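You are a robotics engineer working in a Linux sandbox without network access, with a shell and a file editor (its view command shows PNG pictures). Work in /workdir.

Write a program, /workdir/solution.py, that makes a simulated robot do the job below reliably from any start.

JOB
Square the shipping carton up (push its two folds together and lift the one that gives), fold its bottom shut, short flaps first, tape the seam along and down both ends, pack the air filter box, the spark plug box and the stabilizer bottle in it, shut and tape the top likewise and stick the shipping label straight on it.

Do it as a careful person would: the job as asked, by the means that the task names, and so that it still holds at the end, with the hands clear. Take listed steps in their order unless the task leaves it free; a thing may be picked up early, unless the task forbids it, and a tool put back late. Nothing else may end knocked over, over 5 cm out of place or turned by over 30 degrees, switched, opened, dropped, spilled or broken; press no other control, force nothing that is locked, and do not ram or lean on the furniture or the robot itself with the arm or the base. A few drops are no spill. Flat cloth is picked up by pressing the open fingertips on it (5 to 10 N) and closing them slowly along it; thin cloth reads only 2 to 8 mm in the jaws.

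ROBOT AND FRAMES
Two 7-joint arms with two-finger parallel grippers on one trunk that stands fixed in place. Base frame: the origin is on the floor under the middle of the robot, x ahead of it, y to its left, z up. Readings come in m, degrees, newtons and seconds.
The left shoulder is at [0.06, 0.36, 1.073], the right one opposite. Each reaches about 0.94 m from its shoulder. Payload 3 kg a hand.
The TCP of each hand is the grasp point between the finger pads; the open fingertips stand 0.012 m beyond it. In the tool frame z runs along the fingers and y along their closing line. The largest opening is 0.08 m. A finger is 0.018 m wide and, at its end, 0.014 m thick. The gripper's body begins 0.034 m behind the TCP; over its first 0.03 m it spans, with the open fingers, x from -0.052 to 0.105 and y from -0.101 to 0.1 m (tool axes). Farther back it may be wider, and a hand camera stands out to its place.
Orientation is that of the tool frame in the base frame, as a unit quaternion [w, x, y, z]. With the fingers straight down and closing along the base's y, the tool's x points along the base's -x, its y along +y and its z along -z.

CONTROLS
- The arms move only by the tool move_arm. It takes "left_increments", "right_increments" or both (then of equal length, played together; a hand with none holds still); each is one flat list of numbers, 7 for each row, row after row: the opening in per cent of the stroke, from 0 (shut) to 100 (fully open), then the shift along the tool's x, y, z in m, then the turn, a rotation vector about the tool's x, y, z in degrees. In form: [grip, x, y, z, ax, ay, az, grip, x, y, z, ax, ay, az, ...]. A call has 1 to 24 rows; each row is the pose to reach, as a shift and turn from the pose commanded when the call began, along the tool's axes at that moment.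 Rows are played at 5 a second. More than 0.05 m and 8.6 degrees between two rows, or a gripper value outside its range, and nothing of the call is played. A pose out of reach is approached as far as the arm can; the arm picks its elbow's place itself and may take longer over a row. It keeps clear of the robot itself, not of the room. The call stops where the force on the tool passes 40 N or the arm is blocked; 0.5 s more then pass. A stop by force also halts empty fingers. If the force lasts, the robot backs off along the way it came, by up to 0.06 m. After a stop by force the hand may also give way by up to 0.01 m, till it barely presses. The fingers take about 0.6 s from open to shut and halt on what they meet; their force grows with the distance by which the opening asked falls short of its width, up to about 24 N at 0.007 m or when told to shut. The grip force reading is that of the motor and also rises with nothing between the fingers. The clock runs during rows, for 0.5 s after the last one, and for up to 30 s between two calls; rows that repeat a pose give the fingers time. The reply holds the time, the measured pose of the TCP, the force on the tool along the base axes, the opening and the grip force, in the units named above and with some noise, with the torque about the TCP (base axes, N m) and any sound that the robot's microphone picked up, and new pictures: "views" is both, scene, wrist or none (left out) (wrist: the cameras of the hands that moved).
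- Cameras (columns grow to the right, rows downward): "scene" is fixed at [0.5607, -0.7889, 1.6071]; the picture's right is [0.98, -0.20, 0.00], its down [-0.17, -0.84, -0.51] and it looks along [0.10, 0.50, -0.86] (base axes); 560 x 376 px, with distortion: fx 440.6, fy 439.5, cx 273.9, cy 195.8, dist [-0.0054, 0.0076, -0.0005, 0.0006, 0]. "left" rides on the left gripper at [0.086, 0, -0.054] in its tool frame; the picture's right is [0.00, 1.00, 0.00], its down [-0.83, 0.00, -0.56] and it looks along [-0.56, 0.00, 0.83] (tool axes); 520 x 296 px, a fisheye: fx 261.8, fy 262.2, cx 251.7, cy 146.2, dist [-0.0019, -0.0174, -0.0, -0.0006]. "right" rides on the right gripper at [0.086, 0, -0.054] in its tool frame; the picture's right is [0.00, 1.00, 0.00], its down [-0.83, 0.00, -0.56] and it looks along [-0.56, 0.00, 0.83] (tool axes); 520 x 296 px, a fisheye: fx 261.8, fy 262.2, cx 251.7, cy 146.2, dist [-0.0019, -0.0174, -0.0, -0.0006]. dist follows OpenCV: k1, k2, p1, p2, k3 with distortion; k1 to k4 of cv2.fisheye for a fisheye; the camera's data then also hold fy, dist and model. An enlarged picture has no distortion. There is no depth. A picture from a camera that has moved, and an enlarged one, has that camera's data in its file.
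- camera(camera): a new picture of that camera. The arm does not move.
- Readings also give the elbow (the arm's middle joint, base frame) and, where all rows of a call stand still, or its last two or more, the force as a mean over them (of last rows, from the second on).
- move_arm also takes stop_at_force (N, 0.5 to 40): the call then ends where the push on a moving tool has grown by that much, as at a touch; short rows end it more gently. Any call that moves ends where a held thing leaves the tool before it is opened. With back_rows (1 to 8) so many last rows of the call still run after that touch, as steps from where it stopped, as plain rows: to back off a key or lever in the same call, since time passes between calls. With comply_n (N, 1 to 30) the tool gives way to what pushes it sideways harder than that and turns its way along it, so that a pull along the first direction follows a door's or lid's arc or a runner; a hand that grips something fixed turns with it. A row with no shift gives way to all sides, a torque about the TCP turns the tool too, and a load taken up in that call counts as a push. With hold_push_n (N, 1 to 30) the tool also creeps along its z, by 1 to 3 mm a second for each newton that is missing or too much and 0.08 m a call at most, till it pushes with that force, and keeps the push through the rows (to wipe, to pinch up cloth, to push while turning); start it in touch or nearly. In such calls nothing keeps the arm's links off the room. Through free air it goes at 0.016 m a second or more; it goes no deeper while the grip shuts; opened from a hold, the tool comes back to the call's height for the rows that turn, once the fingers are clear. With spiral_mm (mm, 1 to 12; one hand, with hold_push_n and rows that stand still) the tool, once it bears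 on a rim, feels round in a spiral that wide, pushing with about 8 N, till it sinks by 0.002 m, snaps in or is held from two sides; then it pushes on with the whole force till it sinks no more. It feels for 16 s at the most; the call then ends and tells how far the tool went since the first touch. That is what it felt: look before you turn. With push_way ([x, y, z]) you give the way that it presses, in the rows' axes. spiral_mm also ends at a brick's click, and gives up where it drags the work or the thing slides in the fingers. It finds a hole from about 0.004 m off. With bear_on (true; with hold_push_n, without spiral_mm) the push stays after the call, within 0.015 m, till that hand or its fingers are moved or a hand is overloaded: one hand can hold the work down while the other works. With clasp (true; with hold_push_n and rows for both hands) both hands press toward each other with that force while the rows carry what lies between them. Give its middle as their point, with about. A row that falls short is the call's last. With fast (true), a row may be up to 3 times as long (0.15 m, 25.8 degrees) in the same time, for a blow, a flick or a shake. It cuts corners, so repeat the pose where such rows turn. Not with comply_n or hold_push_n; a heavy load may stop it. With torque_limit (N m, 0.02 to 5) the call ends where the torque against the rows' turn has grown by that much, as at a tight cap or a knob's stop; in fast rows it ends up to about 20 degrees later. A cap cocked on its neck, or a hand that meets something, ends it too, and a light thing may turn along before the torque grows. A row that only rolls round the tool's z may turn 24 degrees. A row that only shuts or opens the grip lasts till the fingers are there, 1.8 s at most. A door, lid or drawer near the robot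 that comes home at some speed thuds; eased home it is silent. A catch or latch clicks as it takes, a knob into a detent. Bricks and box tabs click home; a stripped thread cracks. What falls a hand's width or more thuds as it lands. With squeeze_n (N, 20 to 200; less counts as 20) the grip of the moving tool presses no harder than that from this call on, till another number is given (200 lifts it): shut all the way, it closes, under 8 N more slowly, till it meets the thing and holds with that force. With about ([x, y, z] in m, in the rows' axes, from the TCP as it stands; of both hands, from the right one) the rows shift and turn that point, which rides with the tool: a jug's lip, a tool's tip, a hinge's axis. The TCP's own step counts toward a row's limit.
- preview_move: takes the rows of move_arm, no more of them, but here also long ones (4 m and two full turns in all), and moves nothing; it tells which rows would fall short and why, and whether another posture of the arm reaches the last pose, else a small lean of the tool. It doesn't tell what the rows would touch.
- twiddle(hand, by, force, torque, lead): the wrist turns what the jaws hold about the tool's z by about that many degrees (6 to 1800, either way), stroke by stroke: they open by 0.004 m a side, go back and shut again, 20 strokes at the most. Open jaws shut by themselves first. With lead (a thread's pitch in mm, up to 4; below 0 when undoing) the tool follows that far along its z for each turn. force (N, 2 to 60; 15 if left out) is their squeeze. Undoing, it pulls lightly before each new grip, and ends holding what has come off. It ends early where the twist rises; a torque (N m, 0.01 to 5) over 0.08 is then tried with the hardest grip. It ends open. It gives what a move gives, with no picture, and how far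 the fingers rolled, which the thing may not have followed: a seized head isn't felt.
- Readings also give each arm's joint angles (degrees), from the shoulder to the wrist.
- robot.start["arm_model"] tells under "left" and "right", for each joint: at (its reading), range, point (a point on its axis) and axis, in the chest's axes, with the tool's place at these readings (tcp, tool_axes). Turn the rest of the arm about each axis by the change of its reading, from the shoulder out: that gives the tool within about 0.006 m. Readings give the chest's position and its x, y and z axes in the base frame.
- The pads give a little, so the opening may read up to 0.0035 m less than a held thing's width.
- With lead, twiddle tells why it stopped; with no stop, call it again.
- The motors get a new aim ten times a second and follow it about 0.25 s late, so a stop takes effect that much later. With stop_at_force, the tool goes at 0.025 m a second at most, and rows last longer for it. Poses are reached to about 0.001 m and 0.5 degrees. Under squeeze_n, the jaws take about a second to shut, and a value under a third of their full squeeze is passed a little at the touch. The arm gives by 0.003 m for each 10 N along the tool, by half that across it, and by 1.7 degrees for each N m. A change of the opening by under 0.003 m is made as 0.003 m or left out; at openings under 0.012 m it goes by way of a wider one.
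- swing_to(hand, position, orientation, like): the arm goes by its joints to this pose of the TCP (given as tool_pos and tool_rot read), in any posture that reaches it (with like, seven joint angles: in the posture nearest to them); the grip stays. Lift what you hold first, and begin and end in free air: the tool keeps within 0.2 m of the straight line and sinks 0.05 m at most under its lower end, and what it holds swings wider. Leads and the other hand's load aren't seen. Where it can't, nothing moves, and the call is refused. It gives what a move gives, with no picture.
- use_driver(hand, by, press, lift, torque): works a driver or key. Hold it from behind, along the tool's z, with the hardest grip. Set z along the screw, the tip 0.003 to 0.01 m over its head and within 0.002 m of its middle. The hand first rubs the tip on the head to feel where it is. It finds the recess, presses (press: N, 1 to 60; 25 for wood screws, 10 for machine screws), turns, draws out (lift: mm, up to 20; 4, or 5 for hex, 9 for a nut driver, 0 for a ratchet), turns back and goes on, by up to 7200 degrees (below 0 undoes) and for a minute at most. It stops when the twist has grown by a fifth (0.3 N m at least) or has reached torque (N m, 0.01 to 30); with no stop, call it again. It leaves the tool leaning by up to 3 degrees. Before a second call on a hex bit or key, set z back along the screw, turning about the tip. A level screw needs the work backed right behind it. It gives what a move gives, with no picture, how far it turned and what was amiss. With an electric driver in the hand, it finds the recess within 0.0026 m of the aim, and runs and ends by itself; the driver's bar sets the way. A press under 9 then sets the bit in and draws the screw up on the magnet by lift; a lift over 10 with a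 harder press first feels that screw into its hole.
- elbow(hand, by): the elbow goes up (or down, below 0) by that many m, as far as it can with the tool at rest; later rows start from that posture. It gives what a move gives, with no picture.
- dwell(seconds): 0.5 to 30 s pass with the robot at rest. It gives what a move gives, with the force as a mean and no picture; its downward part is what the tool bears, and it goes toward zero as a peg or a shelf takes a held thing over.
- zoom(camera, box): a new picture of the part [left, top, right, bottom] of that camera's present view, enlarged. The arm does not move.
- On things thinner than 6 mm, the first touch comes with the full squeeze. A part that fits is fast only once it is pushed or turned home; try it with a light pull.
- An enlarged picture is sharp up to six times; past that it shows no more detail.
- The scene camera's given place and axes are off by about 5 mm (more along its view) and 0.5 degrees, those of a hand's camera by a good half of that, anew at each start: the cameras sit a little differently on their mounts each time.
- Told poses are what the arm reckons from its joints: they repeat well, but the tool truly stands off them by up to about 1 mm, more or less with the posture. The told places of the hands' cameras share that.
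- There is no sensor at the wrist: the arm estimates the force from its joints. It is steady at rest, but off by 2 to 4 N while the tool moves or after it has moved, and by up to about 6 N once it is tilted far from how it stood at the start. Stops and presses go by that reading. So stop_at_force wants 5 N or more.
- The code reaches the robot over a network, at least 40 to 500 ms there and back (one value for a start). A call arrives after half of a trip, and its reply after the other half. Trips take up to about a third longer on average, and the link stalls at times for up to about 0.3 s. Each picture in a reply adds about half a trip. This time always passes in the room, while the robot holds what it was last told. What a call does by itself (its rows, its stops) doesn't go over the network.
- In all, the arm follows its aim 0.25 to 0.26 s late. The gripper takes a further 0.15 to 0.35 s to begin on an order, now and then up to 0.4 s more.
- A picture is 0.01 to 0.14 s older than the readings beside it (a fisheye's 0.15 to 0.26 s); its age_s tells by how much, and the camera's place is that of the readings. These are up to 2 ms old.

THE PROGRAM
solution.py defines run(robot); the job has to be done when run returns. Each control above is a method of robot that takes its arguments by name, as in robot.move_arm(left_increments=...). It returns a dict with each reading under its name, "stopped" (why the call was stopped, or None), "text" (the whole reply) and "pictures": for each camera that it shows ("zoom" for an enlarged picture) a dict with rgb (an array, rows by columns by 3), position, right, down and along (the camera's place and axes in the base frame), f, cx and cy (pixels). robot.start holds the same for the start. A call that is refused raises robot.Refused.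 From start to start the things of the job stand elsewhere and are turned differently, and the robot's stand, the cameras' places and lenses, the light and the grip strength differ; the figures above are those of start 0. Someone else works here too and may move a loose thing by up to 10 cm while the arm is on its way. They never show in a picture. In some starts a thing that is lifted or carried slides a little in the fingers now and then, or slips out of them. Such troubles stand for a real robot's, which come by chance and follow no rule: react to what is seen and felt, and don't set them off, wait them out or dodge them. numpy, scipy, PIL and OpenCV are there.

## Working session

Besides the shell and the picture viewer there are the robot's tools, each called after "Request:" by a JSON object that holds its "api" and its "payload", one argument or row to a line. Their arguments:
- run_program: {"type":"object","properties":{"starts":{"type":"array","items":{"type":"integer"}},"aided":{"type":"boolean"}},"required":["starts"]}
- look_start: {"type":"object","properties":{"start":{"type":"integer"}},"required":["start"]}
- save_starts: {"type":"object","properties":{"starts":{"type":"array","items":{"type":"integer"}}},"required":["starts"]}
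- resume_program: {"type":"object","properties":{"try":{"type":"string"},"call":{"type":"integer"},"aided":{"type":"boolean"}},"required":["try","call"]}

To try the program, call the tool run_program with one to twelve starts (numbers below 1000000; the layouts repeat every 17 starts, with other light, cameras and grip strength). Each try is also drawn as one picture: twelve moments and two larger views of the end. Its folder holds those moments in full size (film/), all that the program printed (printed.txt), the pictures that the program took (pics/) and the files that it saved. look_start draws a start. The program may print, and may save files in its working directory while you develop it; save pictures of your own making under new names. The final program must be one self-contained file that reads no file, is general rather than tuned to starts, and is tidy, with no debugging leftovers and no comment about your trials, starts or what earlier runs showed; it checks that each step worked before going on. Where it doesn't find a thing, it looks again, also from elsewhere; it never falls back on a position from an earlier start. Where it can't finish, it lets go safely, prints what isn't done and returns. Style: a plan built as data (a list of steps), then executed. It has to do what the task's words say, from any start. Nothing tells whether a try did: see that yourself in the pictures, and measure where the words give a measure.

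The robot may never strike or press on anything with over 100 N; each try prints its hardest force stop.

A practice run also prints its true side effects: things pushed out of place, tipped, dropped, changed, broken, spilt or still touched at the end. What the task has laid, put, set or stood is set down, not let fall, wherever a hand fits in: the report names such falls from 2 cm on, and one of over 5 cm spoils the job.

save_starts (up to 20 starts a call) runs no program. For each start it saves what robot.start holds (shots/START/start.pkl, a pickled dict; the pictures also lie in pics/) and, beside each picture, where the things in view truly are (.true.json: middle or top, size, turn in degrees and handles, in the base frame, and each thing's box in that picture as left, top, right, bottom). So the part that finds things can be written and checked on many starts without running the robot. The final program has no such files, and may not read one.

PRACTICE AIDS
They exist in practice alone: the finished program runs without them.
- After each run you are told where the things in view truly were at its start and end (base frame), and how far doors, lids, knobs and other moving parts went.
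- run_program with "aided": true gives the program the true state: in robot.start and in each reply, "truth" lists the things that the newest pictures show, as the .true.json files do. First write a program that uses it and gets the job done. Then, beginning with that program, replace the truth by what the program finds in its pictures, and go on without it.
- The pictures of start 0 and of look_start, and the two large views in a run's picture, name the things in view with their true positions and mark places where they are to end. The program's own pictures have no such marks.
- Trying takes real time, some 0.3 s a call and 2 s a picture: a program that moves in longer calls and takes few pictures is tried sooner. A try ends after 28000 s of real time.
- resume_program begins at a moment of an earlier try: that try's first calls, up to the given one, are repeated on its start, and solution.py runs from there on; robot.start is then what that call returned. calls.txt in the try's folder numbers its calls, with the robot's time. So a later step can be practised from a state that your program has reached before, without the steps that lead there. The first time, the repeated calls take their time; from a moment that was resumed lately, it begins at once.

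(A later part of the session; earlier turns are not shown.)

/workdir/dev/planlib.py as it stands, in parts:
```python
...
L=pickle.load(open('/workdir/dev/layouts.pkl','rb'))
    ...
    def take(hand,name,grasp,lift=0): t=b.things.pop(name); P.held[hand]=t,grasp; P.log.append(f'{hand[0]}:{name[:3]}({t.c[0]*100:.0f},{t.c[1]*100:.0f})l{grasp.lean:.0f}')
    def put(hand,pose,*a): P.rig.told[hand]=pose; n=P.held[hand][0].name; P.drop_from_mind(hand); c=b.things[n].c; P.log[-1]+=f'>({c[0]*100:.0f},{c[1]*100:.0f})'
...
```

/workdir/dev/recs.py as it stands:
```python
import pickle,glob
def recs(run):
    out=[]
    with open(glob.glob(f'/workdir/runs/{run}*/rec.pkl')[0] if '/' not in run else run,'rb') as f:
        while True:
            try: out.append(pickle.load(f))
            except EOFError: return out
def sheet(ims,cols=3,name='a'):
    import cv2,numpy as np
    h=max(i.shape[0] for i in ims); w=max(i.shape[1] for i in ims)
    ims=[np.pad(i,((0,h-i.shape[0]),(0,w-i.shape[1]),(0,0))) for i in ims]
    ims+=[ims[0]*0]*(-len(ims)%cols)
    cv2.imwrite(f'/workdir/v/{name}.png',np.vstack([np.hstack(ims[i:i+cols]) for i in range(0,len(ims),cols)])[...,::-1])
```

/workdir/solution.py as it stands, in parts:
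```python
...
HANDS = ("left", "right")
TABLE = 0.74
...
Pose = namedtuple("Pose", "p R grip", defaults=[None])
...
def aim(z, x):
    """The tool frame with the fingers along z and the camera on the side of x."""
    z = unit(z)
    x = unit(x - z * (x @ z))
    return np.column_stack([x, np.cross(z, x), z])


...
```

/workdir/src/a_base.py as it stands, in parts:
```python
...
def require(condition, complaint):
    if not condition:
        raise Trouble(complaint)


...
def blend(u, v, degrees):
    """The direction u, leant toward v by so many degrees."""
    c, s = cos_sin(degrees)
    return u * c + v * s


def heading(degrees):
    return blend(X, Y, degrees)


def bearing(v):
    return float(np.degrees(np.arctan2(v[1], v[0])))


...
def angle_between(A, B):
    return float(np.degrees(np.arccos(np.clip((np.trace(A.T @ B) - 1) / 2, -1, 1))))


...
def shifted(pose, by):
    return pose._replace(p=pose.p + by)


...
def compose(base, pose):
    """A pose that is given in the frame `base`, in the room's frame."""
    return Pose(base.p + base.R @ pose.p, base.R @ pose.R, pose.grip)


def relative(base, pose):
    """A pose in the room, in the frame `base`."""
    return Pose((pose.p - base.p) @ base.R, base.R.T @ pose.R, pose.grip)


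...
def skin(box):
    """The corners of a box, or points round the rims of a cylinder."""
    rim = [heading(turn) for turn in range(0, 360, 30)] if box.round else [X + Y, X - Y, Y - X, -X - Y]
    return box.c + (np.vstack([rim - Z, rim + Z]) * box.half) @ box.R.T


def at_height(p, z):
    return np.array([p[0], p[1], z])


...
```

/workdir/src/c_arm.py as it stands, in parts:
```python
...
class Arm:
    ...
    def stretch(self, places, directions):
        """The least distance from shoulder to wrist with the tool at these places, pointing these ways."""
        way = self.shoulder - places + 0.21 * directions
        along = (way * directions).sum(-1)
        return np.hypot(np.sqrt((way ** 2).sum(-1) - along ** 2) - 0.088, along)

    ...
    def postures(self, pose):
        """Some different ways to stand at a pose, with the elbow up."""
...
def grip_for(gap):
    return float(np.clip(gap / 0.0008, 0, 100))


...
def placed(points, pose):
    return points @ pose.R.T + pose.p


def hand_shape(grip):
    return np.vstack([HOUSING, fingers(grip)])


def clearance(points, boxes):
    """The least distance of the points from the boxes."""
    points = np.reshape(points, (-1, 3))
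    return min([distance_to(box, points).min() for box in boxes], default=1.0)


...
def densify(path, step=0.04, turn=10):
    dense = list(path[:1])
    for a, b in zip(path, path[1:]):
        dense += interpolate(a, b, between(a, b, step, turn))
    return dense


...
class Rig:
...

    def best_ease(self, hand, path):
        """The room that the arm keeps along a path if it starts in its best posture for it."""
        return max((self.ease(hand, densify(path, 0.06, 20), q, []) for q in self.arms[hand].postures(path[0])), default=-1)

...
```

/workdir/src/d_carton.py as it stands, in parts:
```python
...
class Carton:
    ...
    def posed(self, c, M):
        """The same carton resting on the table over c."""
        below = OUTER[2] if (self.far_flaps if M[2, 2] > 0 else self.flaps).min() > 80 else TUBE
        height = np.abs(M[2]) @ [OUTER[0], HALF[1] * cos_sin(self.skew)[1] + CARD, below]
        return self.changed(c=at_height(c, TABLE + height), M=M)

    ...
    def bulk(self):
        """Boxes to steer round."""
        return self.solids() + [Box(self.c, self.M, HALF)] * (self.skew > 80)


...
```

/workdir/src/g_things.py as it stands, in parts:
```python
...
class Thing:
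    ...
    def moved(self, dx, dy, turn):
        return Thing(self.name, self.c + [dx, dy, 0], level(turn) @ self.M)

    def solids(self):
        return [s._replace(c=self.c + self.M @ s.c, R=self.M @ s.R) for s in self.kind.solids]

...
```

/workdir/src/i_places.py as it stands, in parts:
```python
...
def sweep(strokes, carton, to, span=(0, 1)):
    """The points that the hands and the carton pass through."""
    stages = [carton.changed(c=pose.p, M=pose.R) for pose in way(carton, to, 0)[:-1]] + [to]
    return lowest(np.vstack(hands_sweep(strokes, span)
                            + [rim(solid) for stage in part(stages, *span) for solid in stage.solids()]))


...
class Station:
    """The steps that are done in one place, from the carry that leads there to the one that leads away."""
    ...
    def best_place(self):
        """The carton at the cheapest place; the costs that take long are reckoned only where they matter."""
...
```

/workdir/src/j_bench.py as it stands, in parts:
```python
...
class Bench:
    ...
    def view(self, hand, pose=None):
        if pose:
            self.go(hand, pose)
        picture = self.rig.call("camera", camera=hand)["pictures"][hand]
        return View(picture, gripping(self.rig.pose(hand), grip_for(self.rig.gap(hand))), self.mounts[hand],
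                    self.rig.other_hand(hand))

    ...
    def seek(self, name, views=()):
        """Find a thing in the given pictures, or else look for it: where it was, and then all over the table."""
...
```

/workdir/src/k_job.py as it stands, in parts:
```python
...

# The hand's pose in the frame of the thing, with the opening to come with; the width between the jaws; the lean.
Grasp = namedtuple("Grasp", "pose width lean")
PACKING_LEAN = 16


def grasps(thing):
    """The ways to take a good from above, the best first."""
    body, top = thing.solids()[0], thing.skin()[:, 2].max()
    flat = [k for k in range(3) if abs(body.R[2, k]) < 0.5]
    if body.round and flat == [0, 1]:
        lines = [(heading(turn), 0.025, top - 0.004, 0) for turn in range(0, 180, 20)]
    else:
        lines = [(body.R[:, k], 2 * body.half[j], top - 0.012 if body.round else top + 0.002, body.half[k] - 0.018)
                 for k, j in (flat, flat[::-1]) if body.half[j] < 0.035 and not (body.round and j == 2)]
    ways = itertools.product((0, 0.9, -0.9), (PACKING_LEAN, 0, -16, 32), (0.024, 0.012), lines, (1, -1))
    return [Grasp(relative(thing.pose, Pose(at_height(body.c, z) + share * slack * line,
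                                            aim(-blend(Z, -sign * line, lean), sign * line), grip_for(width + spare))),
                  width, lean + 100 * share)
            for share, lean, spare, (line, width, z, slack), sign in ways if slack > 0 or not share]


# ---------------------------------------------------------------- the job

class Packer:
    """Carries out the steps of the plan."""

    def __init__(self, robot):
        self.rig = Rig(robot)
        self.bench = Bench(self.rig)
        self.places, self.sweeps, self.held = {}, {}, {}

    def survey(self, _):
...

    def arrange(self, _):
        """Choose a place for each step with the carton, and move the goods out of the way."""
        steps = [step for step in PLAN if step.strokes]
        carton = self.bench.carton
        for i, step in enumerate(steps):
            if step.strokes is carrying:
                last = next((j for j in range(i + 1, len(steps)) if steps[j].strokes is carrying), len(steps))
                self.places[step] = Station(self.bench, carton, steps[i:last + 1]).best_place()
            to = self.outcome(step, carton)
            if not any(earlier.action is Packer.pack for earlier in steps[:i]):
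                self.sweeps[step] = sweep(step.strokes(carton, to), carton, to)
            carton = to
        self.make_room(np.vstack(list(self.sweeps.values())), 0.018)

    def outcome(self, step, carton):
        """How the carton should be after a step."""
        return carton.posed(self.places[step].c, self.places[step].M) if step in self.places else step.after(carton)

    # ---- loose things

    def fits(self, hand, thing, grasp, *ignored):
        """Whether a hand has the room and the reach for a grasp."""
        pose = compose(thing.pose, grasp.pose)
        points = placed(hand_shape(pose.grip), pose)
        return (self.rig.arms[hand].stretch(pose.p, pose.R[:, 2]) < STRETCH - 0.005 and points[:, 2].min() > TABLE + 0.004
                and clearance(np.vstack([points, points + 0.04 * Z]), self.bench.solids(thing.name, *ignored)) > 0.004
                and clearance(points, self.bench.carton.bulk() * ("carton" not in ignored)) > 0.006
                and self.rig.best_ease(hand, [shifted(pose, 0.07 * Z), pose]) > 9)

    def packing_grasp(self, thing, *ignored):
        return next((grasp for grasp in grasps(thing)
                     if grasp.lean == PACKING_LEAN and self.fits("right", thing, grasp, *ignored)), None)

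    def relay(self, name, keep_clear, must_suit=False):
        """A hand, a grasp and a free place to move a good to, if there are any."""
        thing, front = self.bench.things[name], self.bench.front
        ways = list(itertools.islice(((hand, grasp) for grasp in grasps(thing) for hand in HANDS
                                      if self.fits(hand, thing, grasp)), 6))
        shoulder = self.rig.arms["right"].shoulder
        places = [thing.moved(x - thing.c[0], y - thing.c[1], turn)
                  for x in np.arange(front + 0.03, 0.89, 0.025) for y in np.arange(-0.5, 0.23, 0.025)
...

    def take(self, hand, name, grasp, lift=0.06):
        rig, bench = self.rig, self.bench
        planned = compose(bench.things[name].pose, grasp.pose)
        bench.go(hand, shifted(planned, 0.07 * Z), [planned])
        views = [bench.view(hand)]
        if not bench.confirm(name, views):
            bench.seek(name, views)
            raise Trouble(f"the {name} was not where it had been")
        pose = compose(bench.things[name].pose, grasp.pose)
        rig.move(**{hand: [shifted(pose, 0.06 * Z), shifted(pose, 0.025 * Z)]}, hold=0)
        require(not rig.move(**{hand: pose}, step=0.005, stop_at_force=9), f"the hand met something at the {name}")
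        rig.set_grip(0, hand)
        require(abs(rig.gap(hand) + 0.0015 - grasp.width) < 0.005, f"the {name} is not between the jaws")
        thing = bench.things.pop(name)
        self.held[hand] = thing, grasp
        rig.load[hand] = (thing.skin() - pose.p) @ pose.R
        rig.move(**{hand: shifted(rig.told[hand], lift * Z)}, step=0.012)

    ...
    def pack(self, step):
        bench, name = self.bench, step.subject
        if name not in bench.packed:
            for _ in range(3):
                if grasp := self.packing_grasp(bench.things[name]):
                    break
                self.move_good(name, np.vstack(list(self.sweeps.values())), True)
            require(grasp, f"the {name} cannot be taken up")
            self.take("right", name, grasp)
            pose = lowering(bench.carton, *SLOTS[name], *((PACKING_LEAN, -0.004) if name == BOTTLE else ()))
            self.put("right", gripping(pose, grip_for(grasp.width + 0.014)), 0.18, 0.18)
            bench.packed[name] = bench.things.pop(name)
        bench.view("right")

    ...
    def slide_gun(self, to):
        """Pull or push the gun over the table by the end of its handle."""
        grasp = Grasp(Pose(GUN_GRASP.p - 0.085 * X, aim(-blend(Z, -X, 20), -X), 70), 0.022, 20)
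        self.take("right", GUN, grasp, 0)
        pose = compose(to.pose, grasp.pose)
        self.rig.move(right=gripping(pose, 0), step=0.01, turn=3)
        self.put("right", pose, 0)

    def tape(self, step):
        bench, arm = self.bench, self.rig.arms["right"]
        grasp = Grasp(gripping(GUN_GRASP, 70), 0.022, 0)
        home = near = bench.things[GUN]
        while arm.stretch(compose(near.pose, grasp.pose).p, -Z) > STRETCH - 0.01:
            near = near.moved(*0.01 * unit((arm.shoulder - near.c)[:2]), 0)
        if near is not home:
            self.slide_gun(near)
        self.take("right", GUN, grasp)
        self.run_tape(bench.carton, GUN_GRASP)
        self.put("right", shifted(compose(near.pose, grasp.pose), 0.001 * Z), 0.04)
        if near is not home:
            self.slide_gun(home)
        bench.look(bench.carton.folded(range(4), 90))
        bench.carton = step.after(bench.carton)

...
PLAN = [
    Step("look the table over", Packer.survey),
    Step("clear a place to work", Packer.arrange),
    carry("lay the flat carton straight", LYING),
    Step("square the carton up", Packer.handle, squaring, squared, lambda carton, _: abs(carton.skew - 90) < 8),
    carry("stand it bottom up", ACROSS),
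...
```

```bash
cd /workdir && cat src/f_sight.py; cat dev/planlib.py; cat /tmp/t.py; cat build.py; cat dev/dbg.py
```

```text
# ---------------------------------------------------------------- seeing

OPPONENTS = np.array([[1 / 3, 1 / 3, 1 / 3], [1.2, -1.2, 0], [0.5, 0.5, -1]], np.float32)
CHANCE = 0.3


def edge_filter(degrees):
    """A kernel that gives the slope across a line of this direction."""
    x, y = np.meshgrid(np.arange(-6, 7), np.arange(-6, 7))
    c, s = cos_sin(degrees)
    along, across = x * c + y * s, y * c - x * s
    kernel = across * np.exp(-(along / 2.8) ** 2 / 2 - across ** 2 / 2)
    return (kernel / (kernel * across).sum()).astype(np.float32)


def telling(slope, usual):
    """From 0 to 1: how far a slope of colour stands out from the usual one."""
    return slope ** 2 / (slope ** 2 + usual ** 2)


@functools.lru_cache(maxsize=None)
def edge_samples(half, is_round, spacing):
    """Points on a solid's edges: place, direction, the two faces' normals, and 1 on a smooth side."""
    half, rows = np.array(half), []

    def line(middle, axis, one, other, smooth):
        count = int(2 * (half @ axis) / spacing + 0.4)
        for f in (np.arange(count) + 0.5) / max(count, 1) * 2 - 1:
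            rows.append([*middle + f * half * axis, *axis, *one, *other, smooth])

    if is_round:
        for turn in range(0, 360, 10):
            line(half * heading(turn), Z, heading(turn - 5) / half, heading(turn + 5) / half, 1)
        for turn, end in itertools.product(np.arange(0, 360, np.degrees(spacing / half[0])), (-Z, Z)):
            rows.append([*half * (heading(turn) + end), *unit(half * heading(turn + 90)), *heading(turn) / half, *end, 0])
    else:
        for (axis, u, v), s, t in itertools.product(((X, Y, Z), (Y, Z, X), (Z, X, Y)), (-1, 1), (-1, 1)):
            line(half * (s * u + t * v), axis, s * u, t * v, 0)
    return np.array(rows)


def hidden(points, eye, solids):
    """Which of the points a solid hides from the eye."""
    blocked = np.zeros(len(points), bool)
    for solid in solids:
        start = (points - solid.c) @ solid.R
        way = (eye - solid.c) @ solid.R - start + 1e-9
        half = np.maximum(solid.half * ([0.7, 0.7, 1] if solid.round else 1) - 0.0005, 0)
        one, other = (-half - start) / way, (half - start) / way
        enter, leave = np.minimum(one, other).max(1), np.maximum(one, other).min(1)
        blocked |= (enter < leave) & (leave > 0) & (enter < 1)
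    return blocked


class View:
    """A picture of a hand's fisheye camera.

    `mount` holds how that camera is shifted and turned from where it is said to be, and
    `blockers` the solids that are known to stand in the picture.
    """

    def __init__(self, picture, hand_pose, mount, blockers=()):
        self.p = np.array(picture["position"])
        self.R = aim(picture["along"], np.array(picture["right"]))
        self.f = np.array([picture["f"], picture["fy"]])
        self.centre = np.array([picture["cx"], picture["cy"]])
        self.bend = [*picture["dist"][::-1], 1]
        self.mount, self.blockers = mount, list(blockers)
        rgb = np.asarray(picture["rgb"], np.float32)
        self.size = np.array(rgb.shape[1::-1])
        self.usable = self.unmasked(hand_pose)
        self.rgb = rgb / self.cast(rgb, hand_pose)
        self.colours = self.rgb @ OPPONENTS.T
        self.edge_maps = self.map_edges()

    def behind(self, solids):
        view = copy.copy(self)
        view.blockers = self.blockers + list(solids)
        return view

    def stand(self):
        return self.p + self.R @ self.mount[:3], self.R @ from_vector(self.mount[3:])

    def project(self, points):
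        p, R = self.stand()
        x, y, z = np.moveaxis((points - p) @ R, -1, 0)
        r = np.hypot(x, y) + 1e-9
        theta = np.minimum(np.arctan2(r, z), 1.4)
        scale = theta * np.polyval(self.bend, theta ** 2) / r
        return np.stack([x * scale, y * scale], -1) * self.f + self.centre

    def on_level(self, pixels, z):
        """Where the rays of pixels meet the level z."""
        p, R = self.stand()
        xy = (pixels - self.centre) / self.f
        theta = bent = np.linalg.norm(xy, axis=-1, keepdims=True) + 1e-9
        for _ in range(6):
            theta = bent / np.polyval(self.bend, theta ** 2)
        rays = np.concatenate([xy / bent * np.sin(theta), np.cos(theta)], -1) @ R.T
        return p + rays * (z - p[2]) / np.minimum(rays[..., 2:], -0.05)

    def patch(self, points, margin=0):
        """A mask of what the hull of some points covers."""
        mask = np.zeros(self.size[::-1], np.uint8)
        hull = cv2.convexHull(np.round(self.project(points)).astype(np.int32))
        cv2.fillConvexPoly(mask, hull, 1)
        if margin:
            cv2.polylines(mask, [hull], True, int(margin > 0), 2 * abs(margin))
        return mask > 0

    def unmasked(self, hand_pose):
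        """The pixels that show the room, and not the fingers or the lens's rim."""
        x, y = np.meshgrid(*map(np.arange, self.size))
        usable = np.hypot(x - self.centre[0], y - self.centre[1]) < 1.04 * self.f[0]
        for finger in np.split(placed(fingers(hand_pose.grip), hand_pose), 2):
            usable &= ~self.patch(finger, 11)
        usable[:2] = usable[-2:] = usable[:, :2] = usable[:, -2:] = False
        return usable

    def cast(self, rgb, hand_pose):
        """The colour that grey has in this picture, as the fingers' links show it."""
        link = slab((0, .01, .014, .024, -.012), (0, .01, .014, .024, -.028), 0.01) + half_gap(hand_pose.grip) * Y
        grey = np.median(rgb[self.patch(placed(link, hand_pose)) | self.patch(placed(link * [1, -1, 1], hand_pose))], 0)
        return np.clip((grey + 3) / (grey + 3).mean(), 0.65, 1.4)

    def lookup(self, image, pixels, *layer):
        u, v = np.moveaxis(np.clip(pixels + 0.5, 0, self.size - 1).astype(int), -1, 0)
        return image[(*layer, v, u)]

    def sees(self, points, solids=()):
        return (self.lookup(self.usable, self.project(points))
                & ~hidden(points, self.stand()[0], [*solids, *self.blockers]))

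    def map_edges(self):
        """For eight directions, how near each pixel lies to an edge that runs that way."""
        light = cv2.GaussianBlur(self.colours[..., 0], (0, 0), 3) + 10
        slopes = np.array([np.linalg.norm(cv2.filter2D(self.colours, -1, edge_filter(turn)), axis=-1) / light
                           for turn in np.arange(8) * 22.5])
        maps = telling(slopes, 0.02 + 2 * np.median(slopes)) * (slopes / (slopes.max(0) + 1e-6)) ** 2
        maps = np.array([cv2.GaussianBlur(cv2.dilate(m, np.ones((3, 3))), (0, 0), 1.5) for m in maps])
        maps[:, ~self.usable] = CHANCE
        return maps

    def outline(self, solids, spacing, only=None):
        """The solids' edges in sight: each point's solid, its place in that solid, in the room, and its direction."""
        eye, parts = self.stand()[0], []
        for i in range(len(solids)) if only is None else only:
            c, R, half, is_round = solids[i]
            rows = edge_samples(tuple(half), is_round, spacing)
            toward = (eye - c) @ R - rows[:, :3]
            one, other = ((toward * rows[:, k:k + 3]).sum(1) > 0 for k in (6, 9))
            rows = rows[np.where(rows[:, 12], one != other, one | other)]
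            parts.append(np.column_stack([np.full(len(rows), i), rows[:, :3], rows[:, :3] @ R.T + c, rows[:, 3:6] @ R.T]))
        rows = np.vstack(parts)
        rows = rows[self.sees(rows[:, 4:7], solids)]
        return rows[:, 0].astype(int), rows[:, 1:4], rows[:, 4:7], rows[:, 7:]

    def support(self, points, directions):
        """How much more than chance the picture shows edges at these points."""
        pixels = self.project(points)
        step = self.project(points + 0.002 * directions) - pixels
        layer = np.round(np.arctan2(step[..., 1], step[..., 0]) * 8 / np.pi).astype(int) % 8
        return self.lookup(self.edge_maps, pixels, layer) - CHANCE

    def nearest_edges(self, points, directions, spacing, reach):
        """The picture's edges within `reach` pixels: normals, distances along them from the origin, and weights."""
        pixels = self.project(points)
        along = self.project(points + spacing * directions) - pixels
        normals = along[:, ::-1] * [-1, 1] / (np.linalg.norm(along, axis=1, keepdims=True) + 1e-9)
        offsets = np.arange(-10.5, 10.6, 0.5)
        grid = pixels[:, None] + offsets[:, None] * normals[:, None]
        profile = np.mean([cv2.remap(self.colours, np.float32(grid + k * along[:, None]), None, cv2.INTER_LINEAR,
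                                     borderMode=cv2.BORDER_REPLICATE) for k in np.linspace(-0.9, 0.9, 7)], 0)
        slope = np.linalg.norm(profile[:, 4:] - profile[:, :-4], axis=-1) / 2 / (profile[..., :1].mean(1) + 10)
        before, peak, after, offsets = slope[:, :-2], slope[:, 1:-1], slope[:, 2:], offsets[3:-3]
        usual = 0.012 + 2.5 * np.percentile(peak, 40, axis=1, keepdims=True)
        merit = telling(peak, usual) * (peak >= before) * (peak > after) * (np.abs(offsets) <= reach)
        best = np.arange(len(points)), (merit * np.exp(-(offsets / reach) ** 2)).argmax(1)
        shift = 0.25 * (after - before)[best] / np.maximum((2 * peak - before - after)[best], 1e-6)
        return normals, (normals * pixels).sum(1) + offsets[best[1]] + np.clip(shift, -0.5, 0.5), merit[best]

    def painted(self, paint):
        """The pixels that have a colour."""
        r, g, b = np.moveaxis(cv2.GaussianBlur(self.rgb, (0, 0), 0.8) / np.median(self.colours[..., 0]) + 0.03, -1, 0)
        return paint(r, g, b) & self.usable

    def spots(self, paint, z):
        """Where blobs of a colour lie, if they lie at the height z."""
        mask = cv2.morphologyEx(np.uint8(self.painted(paint)), cv2.MORPH_CLOSE, np.ones((5, 5)))
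        _, _, stats, middles = cv2.connectedComponentsWithStats(mask)
        return list(self.on_level(middles[1:][stats[1:, cv2.CC_STAT_AREA] > 40], z))

    def stands_out(self, solids, paint):
        """How much more of a colour there is on the solids than just round them, and on how many pixels."""
        inside = np.any([self.patch(skin(solid), -1) for solid in solids], 0) & self.usable
        ring = np.any([self.patch(skin(solid), 6) & ~self.patch(skin(solid), 1) for solid in solids], 0) & ~inside
        mask = self.painted(paint)
        return mask[inside].sum() / (inside.sum() + 20) - mask[ring].sum() / ((ring & self.usable).sum() + 20), inside.sum()


def agreement(views, solids, spacing=0.006):
    """Which share of the solids' outline the pictures show, and on how many points that rests."""
    shown = [np.zeros(0)]
    for view in views:
        _, _, points, directions = view.outline(solids, spacing)
        if len(points):
            shown.append(view.nearest_edges(points, directions, spacing, 1.5)[2])
    shown = np.concatenate(shown)
    return shown.sum() / max(len(shown), 1), len(shown)


def fit(views, model, guess, spread, spacing=0.006, reaches=(7, 5, 3, 2, 2), noise=2.0):
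    """The parameters, within about `spread` of a guess, that lay the model's solids on the pictures' edges."""
    guess, spread = np.array(guess, float), np.array(spread, float)
    values = guess.copy()
    for reach in reaches:
        solids, marks = model(values), []
        for view in views:
            index, local, points, directions = view.outline(solids, spacing)
            if len(points):
                marks.append((view, index, local, *view.nearest_edges(points, directions, spacing, reach)))
        if not marks:
            break

        def misses(values):
            c, R = (np.array(part) for part in list(zip(*model(values)))[:2])
            return np.concatenate([(view.project(c[i] + np.einsum("nij,nj->ni", R[i], local)) * normals).sum(1) - wanted
                                   for view, i, local, normals, wanted, _ in marks])

        miss, merit = misses(values), np.concatenate([mark[-1] for mark in marks])
        J = np.array([(misses(values + 0.002 * nudge) - miss) / 0.002 for nudge in np.diag(spread)]).T
        step = np.zeros(len(values))
        for _ in range(4):
            weights = merit / (1 + ((miss + J @ step) / (0.35 * reach)) ** 2) / noise ** 2
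            step = -np.linalg.solve(J.T * weights @ J + np.eye(len(values)), J.T * weights @ miss + (values - guess) / spread)
        values = values + step * spread
    return values


def scan(views, solids, pivot, span, turns, count=4, pitch=0.007, spacing=0.012):
    """The likeliest shifts (within ±span) and turns about a pivot of solids that stand on the table."""
    steps = [np.arange(-(s // pitch), s // pitch + 1) * pitch for s in np.broadcast_to(span, 2)]
    places = np.array(list(itertools.product(*steps, turns)), np.float32)
    outlines = [(view, *view.outline(solids, spacing)[2:]) for view in views]
    total = sum(len(points) for _, points, _ in outlines)
    for wanted, keep in ((40, 0.04), (300, 1)):
        c, s = cos_sin(places[:, 2:])
        score = np.zeros(len(places))
        for view, points, directions in outlines:
            pick = np.random.default_rng(0).permutation(len(points))[:len(points) * wanted // max(total, 1) + 1]
            for rows in np.array_split(np.arange(len(places)), len(places) // 3000 + 1):
                turned = [np.stack(np.broadcast_arrays(c[rows] * x - s[rows] * y, s[rows] * x + c[rows] * y, z), -1)
                          for x, y, z in ((points[pick] - pivot).T, directions[pick].T)]
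                score[rows] += view.support(turned[0] + pivot + places[rows, None] * [1, 1, 0], turned[1]).sum(1)
        places = places[np.argsort(-score)[:max(200, int(keep * len(places)))]]
    radius = np.sqrt(np.mean([np.sum((skin(solid) - pivot)[:, :2] ** 2, 1) for solid in solids]))
    best = []
    while len(places) and len(best) < count:
        best.append(places[0].astype(float))
        places = places[np.linalg.norm((places - places[0]) * [1, 1, np.radians(radius)], axis=1) > 0.018]
    return best
exec(open('/workdir/dev/per.py').read())
L=pickle.load(open('/workdir/dev/layouts.pkl','rb'))
def fake_packer(n):
    P=Packer(Fake(14)); b=P.bench; b.front=L[n]['front']; b.things={k:Thing(k,*v) for k,v in L[n].items() if k in KINDS}; b.carton=lying(*L[n]['flat'],2)
    P.log=[]
    def take(hand,name,grasp,lift=0): t=b.things.pop(name); P.held[hand]=t,grasp; P.log.append(f'{hand[0]}:{name[:3]}({t.c[0]*100:.0f},{t.c[1]*100:.0f})l{grasp.lean:.0f}')
    def put(hand,pose,*a): P.rig.told[hand]=pose; n=P.held[hand][0].name; P.drop_from_mind(hand); c=b.things[n].c; P.log[-1]+=f'>({c[0]*100:.0f},{c[1]*100:.0f})'
    P.take,P.put=take,put; b.seek=lambda *a:None; b.view=lambda *a:None
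    return P
exec(open('/workdir/dev/planlib.py').read())
for n in map(int,sys.argv[1:]):
    t0=time.time(); P=fake_packer(n)
    try:
        P.arrange(None); P.log.append('|')
        for s in PLAN[2:]:
            if s.action is Packer.pack: P.pack(s)
            elif s.strokes and s.action is Packer.handle or s.action is Packer.tape: P.bench.carton=P.outcome(s,P.bench.carton)
            if len(P.sweeps)>1: P.sweeps.pop(s,None)
    except Trouble as e: P.log.append(str(e))
    print(n,f'{time.time()-t0:.0f}s',*P.log,flush=True)
import sys,glob
# build.py [dev files...] : concatenates src/*.py (and dev snippets) into solution.py
txt=''.join(open(f).read() for f in sorted(glob.glob('/workdir/src/[a-z]_*.py')))
for f in sys.argv[1:]: txt+='\n\n'+open(f).read()
open('/workdir/solution.py','w').write(txt); compile(txt,'solution.py','exec'); print(txt.count('\n'),'lines')
np.set_printoptions(precision=4, suppress=True, linewidth=170)
TRUTH={}; FRESH={}
_call=Rig.call
def _take(r):
    t=r.get('truth')
    if t:
        if isinstance(t,dict): t=t.get('things',[])
        FRESH.clear(); FRESH.update({x['name'].replace('shipping carton ',''):x for x in t}); TRUTH.update(FRESH)
def _c(self,control,**a):
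    r=_call(self,control,**a); _take(r)
    for l in r['text'].splitlines():
        if l.startswith('heard'): print('   **',l)
    if r.get('stopped'): print('   STOP',r['stopped'],round(self.reading['clock'],1))
    if control=='swing_to': print('   swing',a['hand'],np.round(a['like']),'->',self.joints(a['hand']).round())
    return r
Rig.call=_c
def show(g,tag='',cam=None):
    if cam: g.call('camera',camera=cam)
    o=f"{tag} t={g.reading['clock']:.0f}"
    for h in HANDS: o+=f" | {h[0]} e{np.round((g.pose(h).p-g.told[h].p)*1000)} {g.miss(h)[1]:.1f} F{g.force(h).round(0)} g{g.gap(h)*1000:.1f} q{g.joints(h).round().astype(int)}"
    print(o)
    if cam:
        c,w=FRESH.get('shipping carton'),FRESH.get('back wall')
        print('    ',' '.join(f"{''.join(w[0] for w in n.split())}={t['now']:.0f}" for n,t in sorted(FRESH.items()) if 'now' in t),*([(np.array(c['centre'])+w['centre'])/2,c['yaw'],c['tilt']] if c and w else []))
def goods(): print('    ',[(k[:3],v['centre'],v['yaw'],v['tilt']) for k,v in FRESH.items() if k[:3] in('air','spa','sta') or k=='shipping label'])
def true_carton(flaps,far,z=0.7922):
    c,w=TRUTH['shipping carton'],TRUTH['back wall']; p=(np.array(c['centre'])+w['centre'])/2; y=c['yaw']
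    y=wrap(y,180) if abs(wrap(y,180))<45 else wrap(y+90,180)-90
    return Carton(at_height(p,z),level(y),flaps,far)
def tbox(n):
    t=TRUTH[n]; return Box(np.array(t['centre']),level(t['yaw']),np.array(t['size'])/2)
def lookpose(eye,target,up=-Z):
    a=unit(np.array(target)-eye); r=unit(np.cross(a,up)); d=np.cross(a,r)
    R=np.column_stack([r,d,a])@np.array([[0,1,0],[-0.829,0,-0.559],[-0.559,0,0.829]])
    return Pose(np.array(eye)-R@[0.086,0,-0.054],R,100)
```

```bash
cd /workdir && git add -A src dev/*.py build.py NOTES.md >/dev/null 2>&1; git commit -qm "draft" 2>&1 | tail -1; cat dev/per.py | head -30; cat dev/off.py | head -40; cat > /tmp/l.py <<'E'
exec(open('/workdir/dev/planlib.py').read())
for n in range(17):
    l=L[n]; o=f"{n:2d} front {l['front']:.3f} flat ({l['flat'][0][0]:.2f},{l['flat'][0][1]:.2f},{l['flat'][1]:.0f})"
    for k in (*GOODS,FEEDER,GUN):
        c,M=l[k]; o+=f" {k[:3]}({c[0]:.2f},{c[1]:.2f},{bearing(M[:,0]):.0f}{'' if abs(M[2,2])>.9 else ' T'})"
    print(o)
E
python3 /tmp/l.py
```

```text
bash: line 485: git: command not found
import sys; sys.path.insert(0,'/workdir/dev')
exec(open('/workdir/dev/off.py').read())
from recs import recs,sheet
def tr(t):
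    if not t: return {}
    return {x['name'].replace('shipping carton ',''):x for x in (t['things'] if isinstance(t,dict) else t)}
def survey_views(run):
    M={h:np.zeros(6) for h in HANDS}; V=[]; T={}
    for r in recs(run):
        if r['tag']=='pic':
            p,R,g=r['told'][r['hand']]; v=View(r['pic'],Pose(p,R,grip_for(r['gap'])),M[r['hand']]); v.hand=r['hand']; V.append(v); T.update(tr(r['truth']))
    return V,M,T
def draw(v,solids,k=1,mask=False,spacing=0.004):
    im=np.clip(v.rgb*(210/np.percentile(v.rgb,97)),0,255).astype(np.uint8)
    if mask: im[~v.usable]//=2
    if k!=1: im=cv2.resize(im,None,fx=k,fy=k,interpolation=cv2.INTER_CUBIC)
    if solids:
        P=v.outline(solids,spacing)[2]
        for u,w in (v.project(P)+.5)*k-.5: cv2.circle(im,(int(round(u)),int(round(w))),0 if k<2 else 1,(0,255,255),-1)
    return im
def calibrated(run):
    V,M,T=survey_views(run); t=T['shipping carton']; K=lying(np.array(t['centre'])+0.075*heading(t['yaw']),t['yaw'],2)
    def model(q):
        M['left'][:]=q[3:9]; M['right'][:]=q[9:]; return K.moved(*q[:3]).solids()
    q=fit(V,model,[0]*15,[.02,.02,5]+([.003]*3+[.0055]*3)*2,reaches=(9,7,5,3,2,2),noise=4); model(q)
    return V,T,K.moved(*q[:3])
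import glob,pickle,time
exec(''.join(open(f).read() for f in sorted(glob.glob('/workdir/src/[a-z]_*.py'))))
np.set_printoptions(precision=3, suppress=True, linewidth=170)
class Fake:
    class Refused(Exception): pass
    def __init__(s,n): s.start=pickle.load(open(f'/workdir/shots/{n}/start.pkl','rb'))
G=Rig(Fake(14))
def feas(h,poses,boxes=(),q=False):
    d=densify(poses); o=[(round(G.ease(h,d,q0,list(boxes))),tuple(int(v) for v in q0.round())) for q0 in G.arms[h].postures(poses[0])]
    b=max(o,default=(-9,None)); return b if q else b[0]
def clr(poses,boxes): return round(1000*min(clearance(placed(hand_shape(p.grip),p),boxes) for p in densify(poses)))
def low(poses): return round(min(placed(hand_shape(p.grip),p)[:,2].min() for p in densify(poses)),3)
 0 front 0.527 flat (0.65,-0.39,-74) air(0.61,-0.07,135) spa(0.82,-0.21,50) sta(0.68,0.09,-13) lab(0.72,-0.08,-5) tap(0.76,-0.69,14)
 1 front 0.527 flat (0.71,-0.30,-75) air(0.65,0.08,89) spa(0.76,0.01,80) sta(0.73,0.12,5) lab(0.87,0.07,-2) tap(0.79,-0.64,10)
 2 front 0.527 flat (0.74,-0.30,-87) air(0.67,0.21,156) spa(0.74,-0.02,77) sta(0.62,-0.06,4) lab(0.84,0.06,16) tap(0.74,-0.56,16)
 3 front 0.577 flat (0.76,-0.26,-90) air(0.67,0.09,79) spa(0.76,0.06,131) sta(0.78,0.20,4) lab(0.90,0.07,-0) tap(0.80,-0.61,10)
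 4 front 0.527 flat (0.73,-0.43,-77) air(0.69,-0.13,-9) spa(0.71,0.06,15) sta(0.63,-0.03,4) lab(0.82,-0.07,-24) tap(0.83,-0.77,16)
 5 front 0.527 flat (0.75,-0.33,-94) air(0.60,0.07,82) spa(0.61,-0.16,59) sta(0.75,0.15,4) lab(0.75,0.01,24) tap(0.86,-0.67,12)
 6 front 0.527 flat (0.74,-0.26,-98) air(0.64,0.19,140) spa(0.74,0.07,138) sta(0.75,0.22,14) lab(0.85,0.07,0) tap(0.74,-0.60,10)
 7 front 0.527 flat (0.75,-0.39,-94) air(0.68,-0.05,11) spa(0.72,-0.13,9) sta(0.65,0.09,-13) lab(0.88,-0.01,-5) tap(0.73,-0.66,7)
 8 front 0.577 flat (0.69,-0.25,-83) air(0.79,0.14,147) spa(0.69,0.01,60) sta(0.89,0.20,-14) lab(0.91,0.04,4) tap(0.78,-0.57,32)
 9 front 0.577 flat (0.71,-0.39,-72) air(0.69,-0.07,93) spa(0.92,-0.17,38) sta(0.67,0.05,4) lab(0.79,0.02,8) tap(0.87,-0.65,1)
10 front 0.527 flat (0.71,-0.36,-89) air(0.80,0.10,31) spa(0.74,-0.02,-20) sta(0.67,0.09,5) lab(0.85,-0.03,-0) tap(0.74,-0.70,10)
11 front 0.577 flat (0.77,-0.35,-90) air(0.62,-0.00,82) spa(0.73,0.01,105) sta(0.73,0.10,4) lab(0.85,0.11,28) tap(0.87,-0.68,10)
12 front 0.527 flat (0.65,-0.30,-93) air(0.64,0.02,40) spa(0.74,0.01,82) sta(0.81,0.17,14) lab(0.84,0.04,-0) tap(0.78,-0.65,22)
13 front 0.527 flat (0.70,-0.27,-116) air(0.64,0.09,139) spa(0.74,0.16,81) sta(0.60,0.20,-5) lab(0.90,0.08,-26) tap(0.76,-0.61,-4)
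14 front 0.527 flat (0.65,-0.27,-93) air(0.62,0.10,56) spa(0.74,0.05,20) sta(0.83,0.15,-14) lab(0.86,0.03,-19) tap(0.79,-0.52,2)
15 front 0.527 flat (0.69,-0.35,-83) air(0.64,-0.08,-3) spa(0.76,0.09,-1) sta(0.62,-0.00,-5) lab(0.79,-0.08,6) tap(0.77,-0.63,21)
16 front 0.527 flat (0.71,-0.30,-90) air(0.63,0.08,-10) spa(0.63,-0.03,148) sta(0.76,0.16,-13) lab(0.85,0.02,-1) tap(0.74,-0.65,10)
```

```bash
cd /workdir && (timeout 500 python3 /tmp/t.py 0 1 9 > /tmp/o1.txt 2>&1 &  timeout 500 python3 /tmp/t.py 10 11 14 > /tmp/o2.txt 2>&1; wait); cat /tmp/o1.txt /tmp/o2.txt
```

```text
0 22s l:air(61,-7)l0>(58,5) r:spa(82,-21)l-74>(83,-30) | r:air(58,5)l16>(62,-26) l:sta(68,9)l16>(68,8) l:sta(68,8)l16>(68,8) l:sta(68,8)l16>(68,8) the spark plug box cannot be taken up
1 10s l:air(65,8)l16>(61,15) r:spa(76,1)l32>(86,-7) | r:air(61,15)l16>(63,-22) l:sta(73,12)l16>(68,8) l:sta(68,8)l16>(68,8) l:sta(68,8)l16>(68,8) the spark plug box cannot be taken up
9 16s r:air(69,-7)l16>(63,18) l:sta(67,5)l16>(73,15) | l:air(63,18)l16>(63,8) r:air(63,8)l16>(67,-19) l:sta(73,15)l16>(66,10) l:sta(66,10)l16>(66,10) l:sta(66,10)l16>(66,10) the spark plug box cannot be taken up
10 8s l:spa(74,-2)l16>(58,10) l:sta(67,9)l16>(66,15) | l:sta(66,15)l16>(66,13) l:sta(66,13)l16>(66,13) l:sta(66,13)l16>(66,13) the air filter box cannot be taken up
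11 15s l:air(62,-0)l16>(63,15) l:sta(73,10)l16>(73,15) r:spa(73,1)l16>(76,3) | l:air(63,15)l32>(63,13) r:air(63,13)l16>(67,-18) l:sta(73,15)l16>(63,13) l:sta(63,13)l16>(63,13) l:sta(63,13)l16>(63,13) the spark plug box cannot be taken up
14 6s l:air(62,10)l16>(61,18) | r:air(61,18)l16>(63,-22) r:spa(74,5)l16>(70,-22) l:sta(83,15)l16>(68,8) r:sta(68,8)l16>(67,-21)
```

```bash
cd /workdir && mkdir -p bak && cp -r src bak/src_0245 && python3 - <<'E'
import re
p='src/k_job.py'; s=open(p).read()
a=s.index('# The hand\'s pose in the frame of the thing'); b=s.index('# ---------------------------------------------------------------- the job')
s=s[:a]+'''# The hand's pose in the frame of the thing, with the opening to come with; the width between the jaws;
# and whether the thing can be packed with this grasp.
Grasp = namedtuple("Grasp", "pose width packs", defaults=[False])
# How to move a good: the hand, its grasp, the good at its new place, and the points that all this takes up.
Relay = namedtuple("Relay", "hand grasp place room")
PACKING_LEAN = 16


def grasps(thing):
    """The ways to take a good from above, the best first."""
    body, top = thing.solids()[0], thing.skin()[:, 2].max()
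    flat = [k for k in range(3) if abs(body.R[2, k]) < 0.5]
    if body.round and flat == [0, 1]:
        lines = [(heading(turn), 0.025, top - 0.004, 0) for turn in range(0, 180, 20)]
    else:
        lines = [(body.R[:, k], 2 * body.half[j], top - 0.012 if body.round else top + 0.002, body.half[k] - 0.018)
                 for k, j in (flat, flat[::-1]) if body.half[j] < 0.035 and not (body.round and j == 2)]
    ways = itertools.product((0, 0.9, -0.9), (PACKING_LEAN, 0, -16, 32), (0.024, 0.012), lines, (1, -1))
    return [Grasp(relative(thing.pose, Pose(at_height(body.c, z) + share * slack * line,
                                            aim(-blend(Z, -sign * line, lean), sign * line), grip_for(width + spare))),
                  width, lean == PACKING_LEAN and not share)
            for share, lean, spare, (line, width, z, slack), sign in ways if slack > 0 or not share]


def elbow_room(thing, grasp):
    """The points that the hand takes up as it comes down to a grasp."""
    points = placed(hand_shape(grasp.pose.grip), compose(thing.pose, grasp.pose))
    return np.vstack([points, points + 0.04 * Z])


'''+s[b:]
a=s.index('    def arrange(self'); b=s.index('    def take(self')
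s=s[:a]+'''    def arrange(self, _):
        """Choose a place for each step with the carton, and put the goods by until they are packed."""
        steps = [step for step in PLAN if step.strokes]
        carton, self.open_carton = self.bench.carton, None
        for i, step in enumerate(steps):
            if step.strokes is carrying:
                last = next((j for j in range(i + 1, len(steps)) if steps[j].strokes is carrying), len(steps))
                self.places[step] = Station(self.bench, carton, steps[i:last + 1]).best_place()
            to = self.outcome(step, carton)
            if not self.open_carton:
                self.sweeps[step] = sweep(step.strokes(carton, to), carton, to)
                self.open_carton = to if step.action is Packer.pack else None
            carton = to
        for name in GOODS:
            if not self.later_grasp(self.bench.things[name], HANDS, *GOODS):
                self.move_good(name)
        self.make_room(np.vstack(list(self.sweeps.values())), 0.018)

    def outcome(self, step, carton):
        """How the carton should be after a step."""
        return carton.posed(self.places[step].c, self.places[step].M) if step in self.places else step.after(carton)

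    # ---- loose things

    def has_room(self, hand, thing, grasp, boxes):
        pose, points = compose(thing.pose, grasp.pose), elbow_room(thing, grasp)
        return (self.rig.arms[hand].stretch(pose.p, pose.R[:, 2]) < STRETCH - 0.005
                and points[:, 2].min() > TABLE + 0.004 and clearance(points, boxes) > 0.005)

    def reaches(self, hand, thing, grasp, boxes):
        pose = compose(thing.pose, grasp.pose)
        return self.rig.best_ease(hand, [shifted(pose, 0.07 * Z), pose], boxes) > 9

    def later_grasp(self, thing, hands, *absent):
        """A grasp for when the carton stands open: the right hand's to pack a good, or the left's to hand it over."""
        boxes = self.bench.solids(thing.name, *absent) + self.open_carton.bulk()
        return next((grasp for hand in hands[::-1] for grasp in grasps(thing) if (grasp.packs or hand == "left")
                     and self.has_room(hand, thing, grasp, boxes) and self.reaches(hand, thing, grasp, boxes)), None)

    def relay(self, name, hands, keep_clear, *absent):
        """How to move a good to a free place from which one of the hands can take it later, if there is any."""
        thing, front, shoulder = self.bench.things[name], self.bench.front, self.rig.arms["right"].shoulder
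        others = self.bench.solids(name, *absent)
        boxes = others + self.bench.carton.bulk()
        ways = [(hand, grasp) for grasp in grasps(thing) for hand in HANDS if self.has_room(hand, thing, grasp, boxes)]
        reached = functools.cache(lambda i: self.reaches(ways[i][0], thing, ways[i][1], boxes))
        places = [thing.moved(x - thing.c[0], y - thing.c[1], turn)
                  for x in np.arange(front + 0.03, 0.89, 0.025) for y in np.arange(-0.5, 0.23, 0.025)
                  for turn in ((0, 45, -45, 90, -90) if name != BOTTLE else (0, 90, -90))]
        places.sort(key=lambda place: np.linalg.norm(place.c - thing.c) + angle_between(place.M, thing.M) / 900
                    + 4 * max(np.linalg.norm((place.c - shoulder)[:2]) - 0.76, 0))
        for place in places if any(map(reached, range(len(ways)))) else ():
            points = np.vstack([rim(solid) for solid in place.solids()])
            if (points[:, 0].min() > front + 0.01 and clearance(points, others) > 0.03
                    and clearance(keep_clear, place.solids()) > 0.025
                    and (later := self.later_grasp(place, hands, *absent))):
                for i, (hand, grasp) in enumerate(ways):
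                    if self.has_room(hand, place, grasp, boxes) and reached(i) and self.reaches(hand, place, grasp, boxes):
                        return Relay(hand, grasp, place, np.vstack([points, elbow_room(thing, grasp),
                                                                    elbow_room(place, grasp), elbow_room(place, later)]))
        return None

    def move_good(self, name, hands=HANDS, wanted=(), staying=()):
        """Move a good out of the way and off the wanted points; where others hem it in, move those first."""
        keep_clear, staying = np.vstack([*self.sweeps.values(), *wanted]), (name, *staying)
        loose = [good for good in GOODS if good not in staying]
        choices = [(hands, ()), (hands, loose)] if wanted or len(hands) == 1 else [(HANDS[1:], ()), (hands, ()), (hands, loose)]
        relay = next(filter(None, (self.relay(name, hands, keep_clear, *absent) for hands, absent in choices)), None)
        require(relay, f"the {name} cannot be moved")
        for good in self.near(relay.room, 0.005, *staying):
            self.move_good(good, HANDS, (*wanted, relay.room), staying)
        self.take(relay.hand, name, relay.grasp)
        self.put(relay.hand, shifted(compose(relay.place.pose, relay.grasp.pose), 0.0005 * Z))
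        self.bench.seek(name, [self.bench.view(relay.hand)])

    def near(self, points, margin, *without):
        """The goods that lie near some points."""
        things = self.bench.things
        return (name for name in GOODS
                if name in things and name not in without and clearance(points, things[name].solids()) < margin)

    def make_room(self, points, margin):
        for name in self.near(points, margin):
            self.move_good(name, HANDS, [points])

'''+s[b:]
a=s.index('            for _ in range(3):\n                if grasp'); b=s.index('            self.take("right", name, grasp)')
s=s[:a]+'''            self.open_carton = bench.carton
            if not (grasp := self.later_grasp(bench.things[name], ["right"])):
                self.move_good(name, ["right"])
                grasp = self.later_grasp(bench.things[name], ["right"])
            require(grasp, f"the {name} cannot be taken up")
'''+s[b:]
s=s.replace("70), 0.022, 20)","70), 0.022)").replace("70), 0.022, 0)","70), 0.022)")
s=s.replace('''        self.make_room(np.vstack(list(self.sweeps.values())), 0.018)
''','''        for name in self.near(np.vstack(list(self.sweeps.values())), 0.018):
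            self.move_good(name)
''')
open(p,'w').write(s)
p='src/c_arm.py'; s=open(p).read()
s=s.replace('def best_ease(self, hand, path):','def best_ease(self, hand, path, boxes=()):').replace('densify(path, 0.06, 20), q, []) for q in self.arms[hand].postures(path[0])), default=-1)','densify(path, 0.06, 20), q, boxes) for q in self.arms[hand].postures(path[0])),\n                   default=-1)')
open(p,'w').write(s)
p='dev/planlib.py'; s=open(p).read()
s=s.replace("l{grasp.lean:.0f}","{\"P\"*grasp.packs}")
open(p,'w').write(s)
E
(timeout 550 python3 /tmp/t.py 0 1 9 2 3 4 5 6 > /tmp/o1.txt 2>&1 &  timeout 550 python3 /tmp/t.py 10 11 14 7 8 12 13 15 16 > /tmp/o2.txt 2>&1; wait); cat /tmp/o1.txt /tmp/o2.txt
```

```text
0 22s r:spa(82,-21)>(66,3) l:air(61,-7)P>(58,13) | r:air(58,13)P>(62,-26) r:spa(66,3)P>(69,-26) r:sta(68,9)P>(66,-25)
1 9s r:spa(76,1)P>(58,15) l:air(65,8)P>(66,23) | l:air(66,23)P>(63,3) r:air(63,3)P>(63,-22) r:spa(58,15)P>(70,-22) r:sta(73,12)P>(67,-21)
9 39s r:air(69,-7)P>(63,18) l:air(63,18)P>(63,20) l:sta(67,5)P>(73,18) r:spa(92,-17)>(66,8) | l:spa(66,8)>(68,3) l:sta(73,18)P>(63,-2) l:air(63,20)P>(63,15) r:air(63,15)P>(67,-19) l:spa(68,3)>(68,5) r:spa(68,5)P>(74,-19) r:sta(63,-2)P>(71,-18)
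2 12s r:spa(74,-2)P>(68,10) l:sta(62,-6)P>(78,18) | l:air(67,21)P>(61,3) r:air(61,3)P>(63,-22) r:spa(68,10)P>(70,-22) l:sta(78,18)P>(68,8) r:sta(68,8)P>(67,-21)
3 6s l:air(67,9)P>(63,15) | r:air(63,15)P>(67,-18) l:spa(76,6)P>(71,5) r:spa(71,5)P>(74,-18) l:sta(78,20)P>(66,10) r:sta(66,10)P>(71,-17)
4 9s l:air(69,-13)P>(61,15) l:sta(63,-3)P>(63,23) | l:air(61,15)>(63,13) r:air(63,13)P>(62,-24) r:spa(71,6)P>(69,-24) r:sta(63,23)P>(66,-23)
5 12s l:spa(61,-16)P>(58,23) | l:air(60,7)>(58,8) r:air(58,8)P>(63,-23) r:spa(58,23)P>(70,-23) l:sta(75,15)P>(66,10) r:sta(66,10)P>(67,-22)
6 5s | l:air(64,19)P>(61,15) r:air(61,15)P>(63,-22) l:spa(74,7)P>(71,3) r:spa(71,3)P>(70,-22) l:sta(75,22)P>(63,13) r:sta(63,13)P>(67,-21)
10 5s the air filter box cannot be moved
11 22s r:spa(73,1)P>(63,15) l:air(62,-0)P>(71,23) | l:spa(63,15)>(68,0) l:sta(73,10)>(76,-2) l:air(71,23)P>(63,13) r:air(63,13)P>(67,-18) l:spa(68,0)>(68,5) r:spa(68,5)P>(74,-18) l:sta(76,-2)>(73,0) r:sta(73,0)P>(71,-17)
14 6s l:air(62,10)P>(61,18) | r:air(61,18)P>(63,-22) r:spa(74,5)P>(70,-22) l:sta(83,15)P>(68,8) r:sta(68,8)P>(67,-21)
7 8s l:air(68,-5)P>(61,18) r:spa(72,-13)P>(76,3) l:sta(65,9)P>(73,13) | r:air(61,18)P>(63,-22) r:spa(76,3)P>(70,-22) r:sta(73,13)P>(67,-21)
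8 8s l:spa(69,1)P>(63,15) | l:air(79,14)P>(71,5) r:air(71,5)P>(67,-18) r:spa(63,15)P>(74,-18) l:sta(89,20)>(68,8) r:sta(68,8)P>(71,-17)
12 6s r:spa(74,1)>(61,15) l:air(64,2)P>(71,10) | r:air(71,10)P>(63,-22) r:spa(61,15)P>(70,-22) l:sta(81,17)P>(68,8) r:sta(68,8)P>(67,-21)
13 7s l:air(64,9)>(63,13) | l:air(63,13)>(63,8) r:air(63,8)P>(63,-22) l:spa(74,16)P>(68,8) r:spa(68,8)P>(70,-22) r:sta(60,20)P>(67,-21)
15 10s r:air(64,-8)P>(61,13) l:sta(62,-0)P>(58,23) | r:air(61,13)P>(62,-27) l:spa(76,9)P>(68,8) r:spa(68,8)P>(69,-27) r:sta(58,23)P>(66,-26)
16 6s l:air(63,8)P>(63,13) l:spa(63,-3)P>(73,3) | r:air(63,13)P>(63,-22) r:spa(73,3)P>(70,-22) l:sta(76,16)P>(68,8) r:sta(68,8)P>(67,-21)
```

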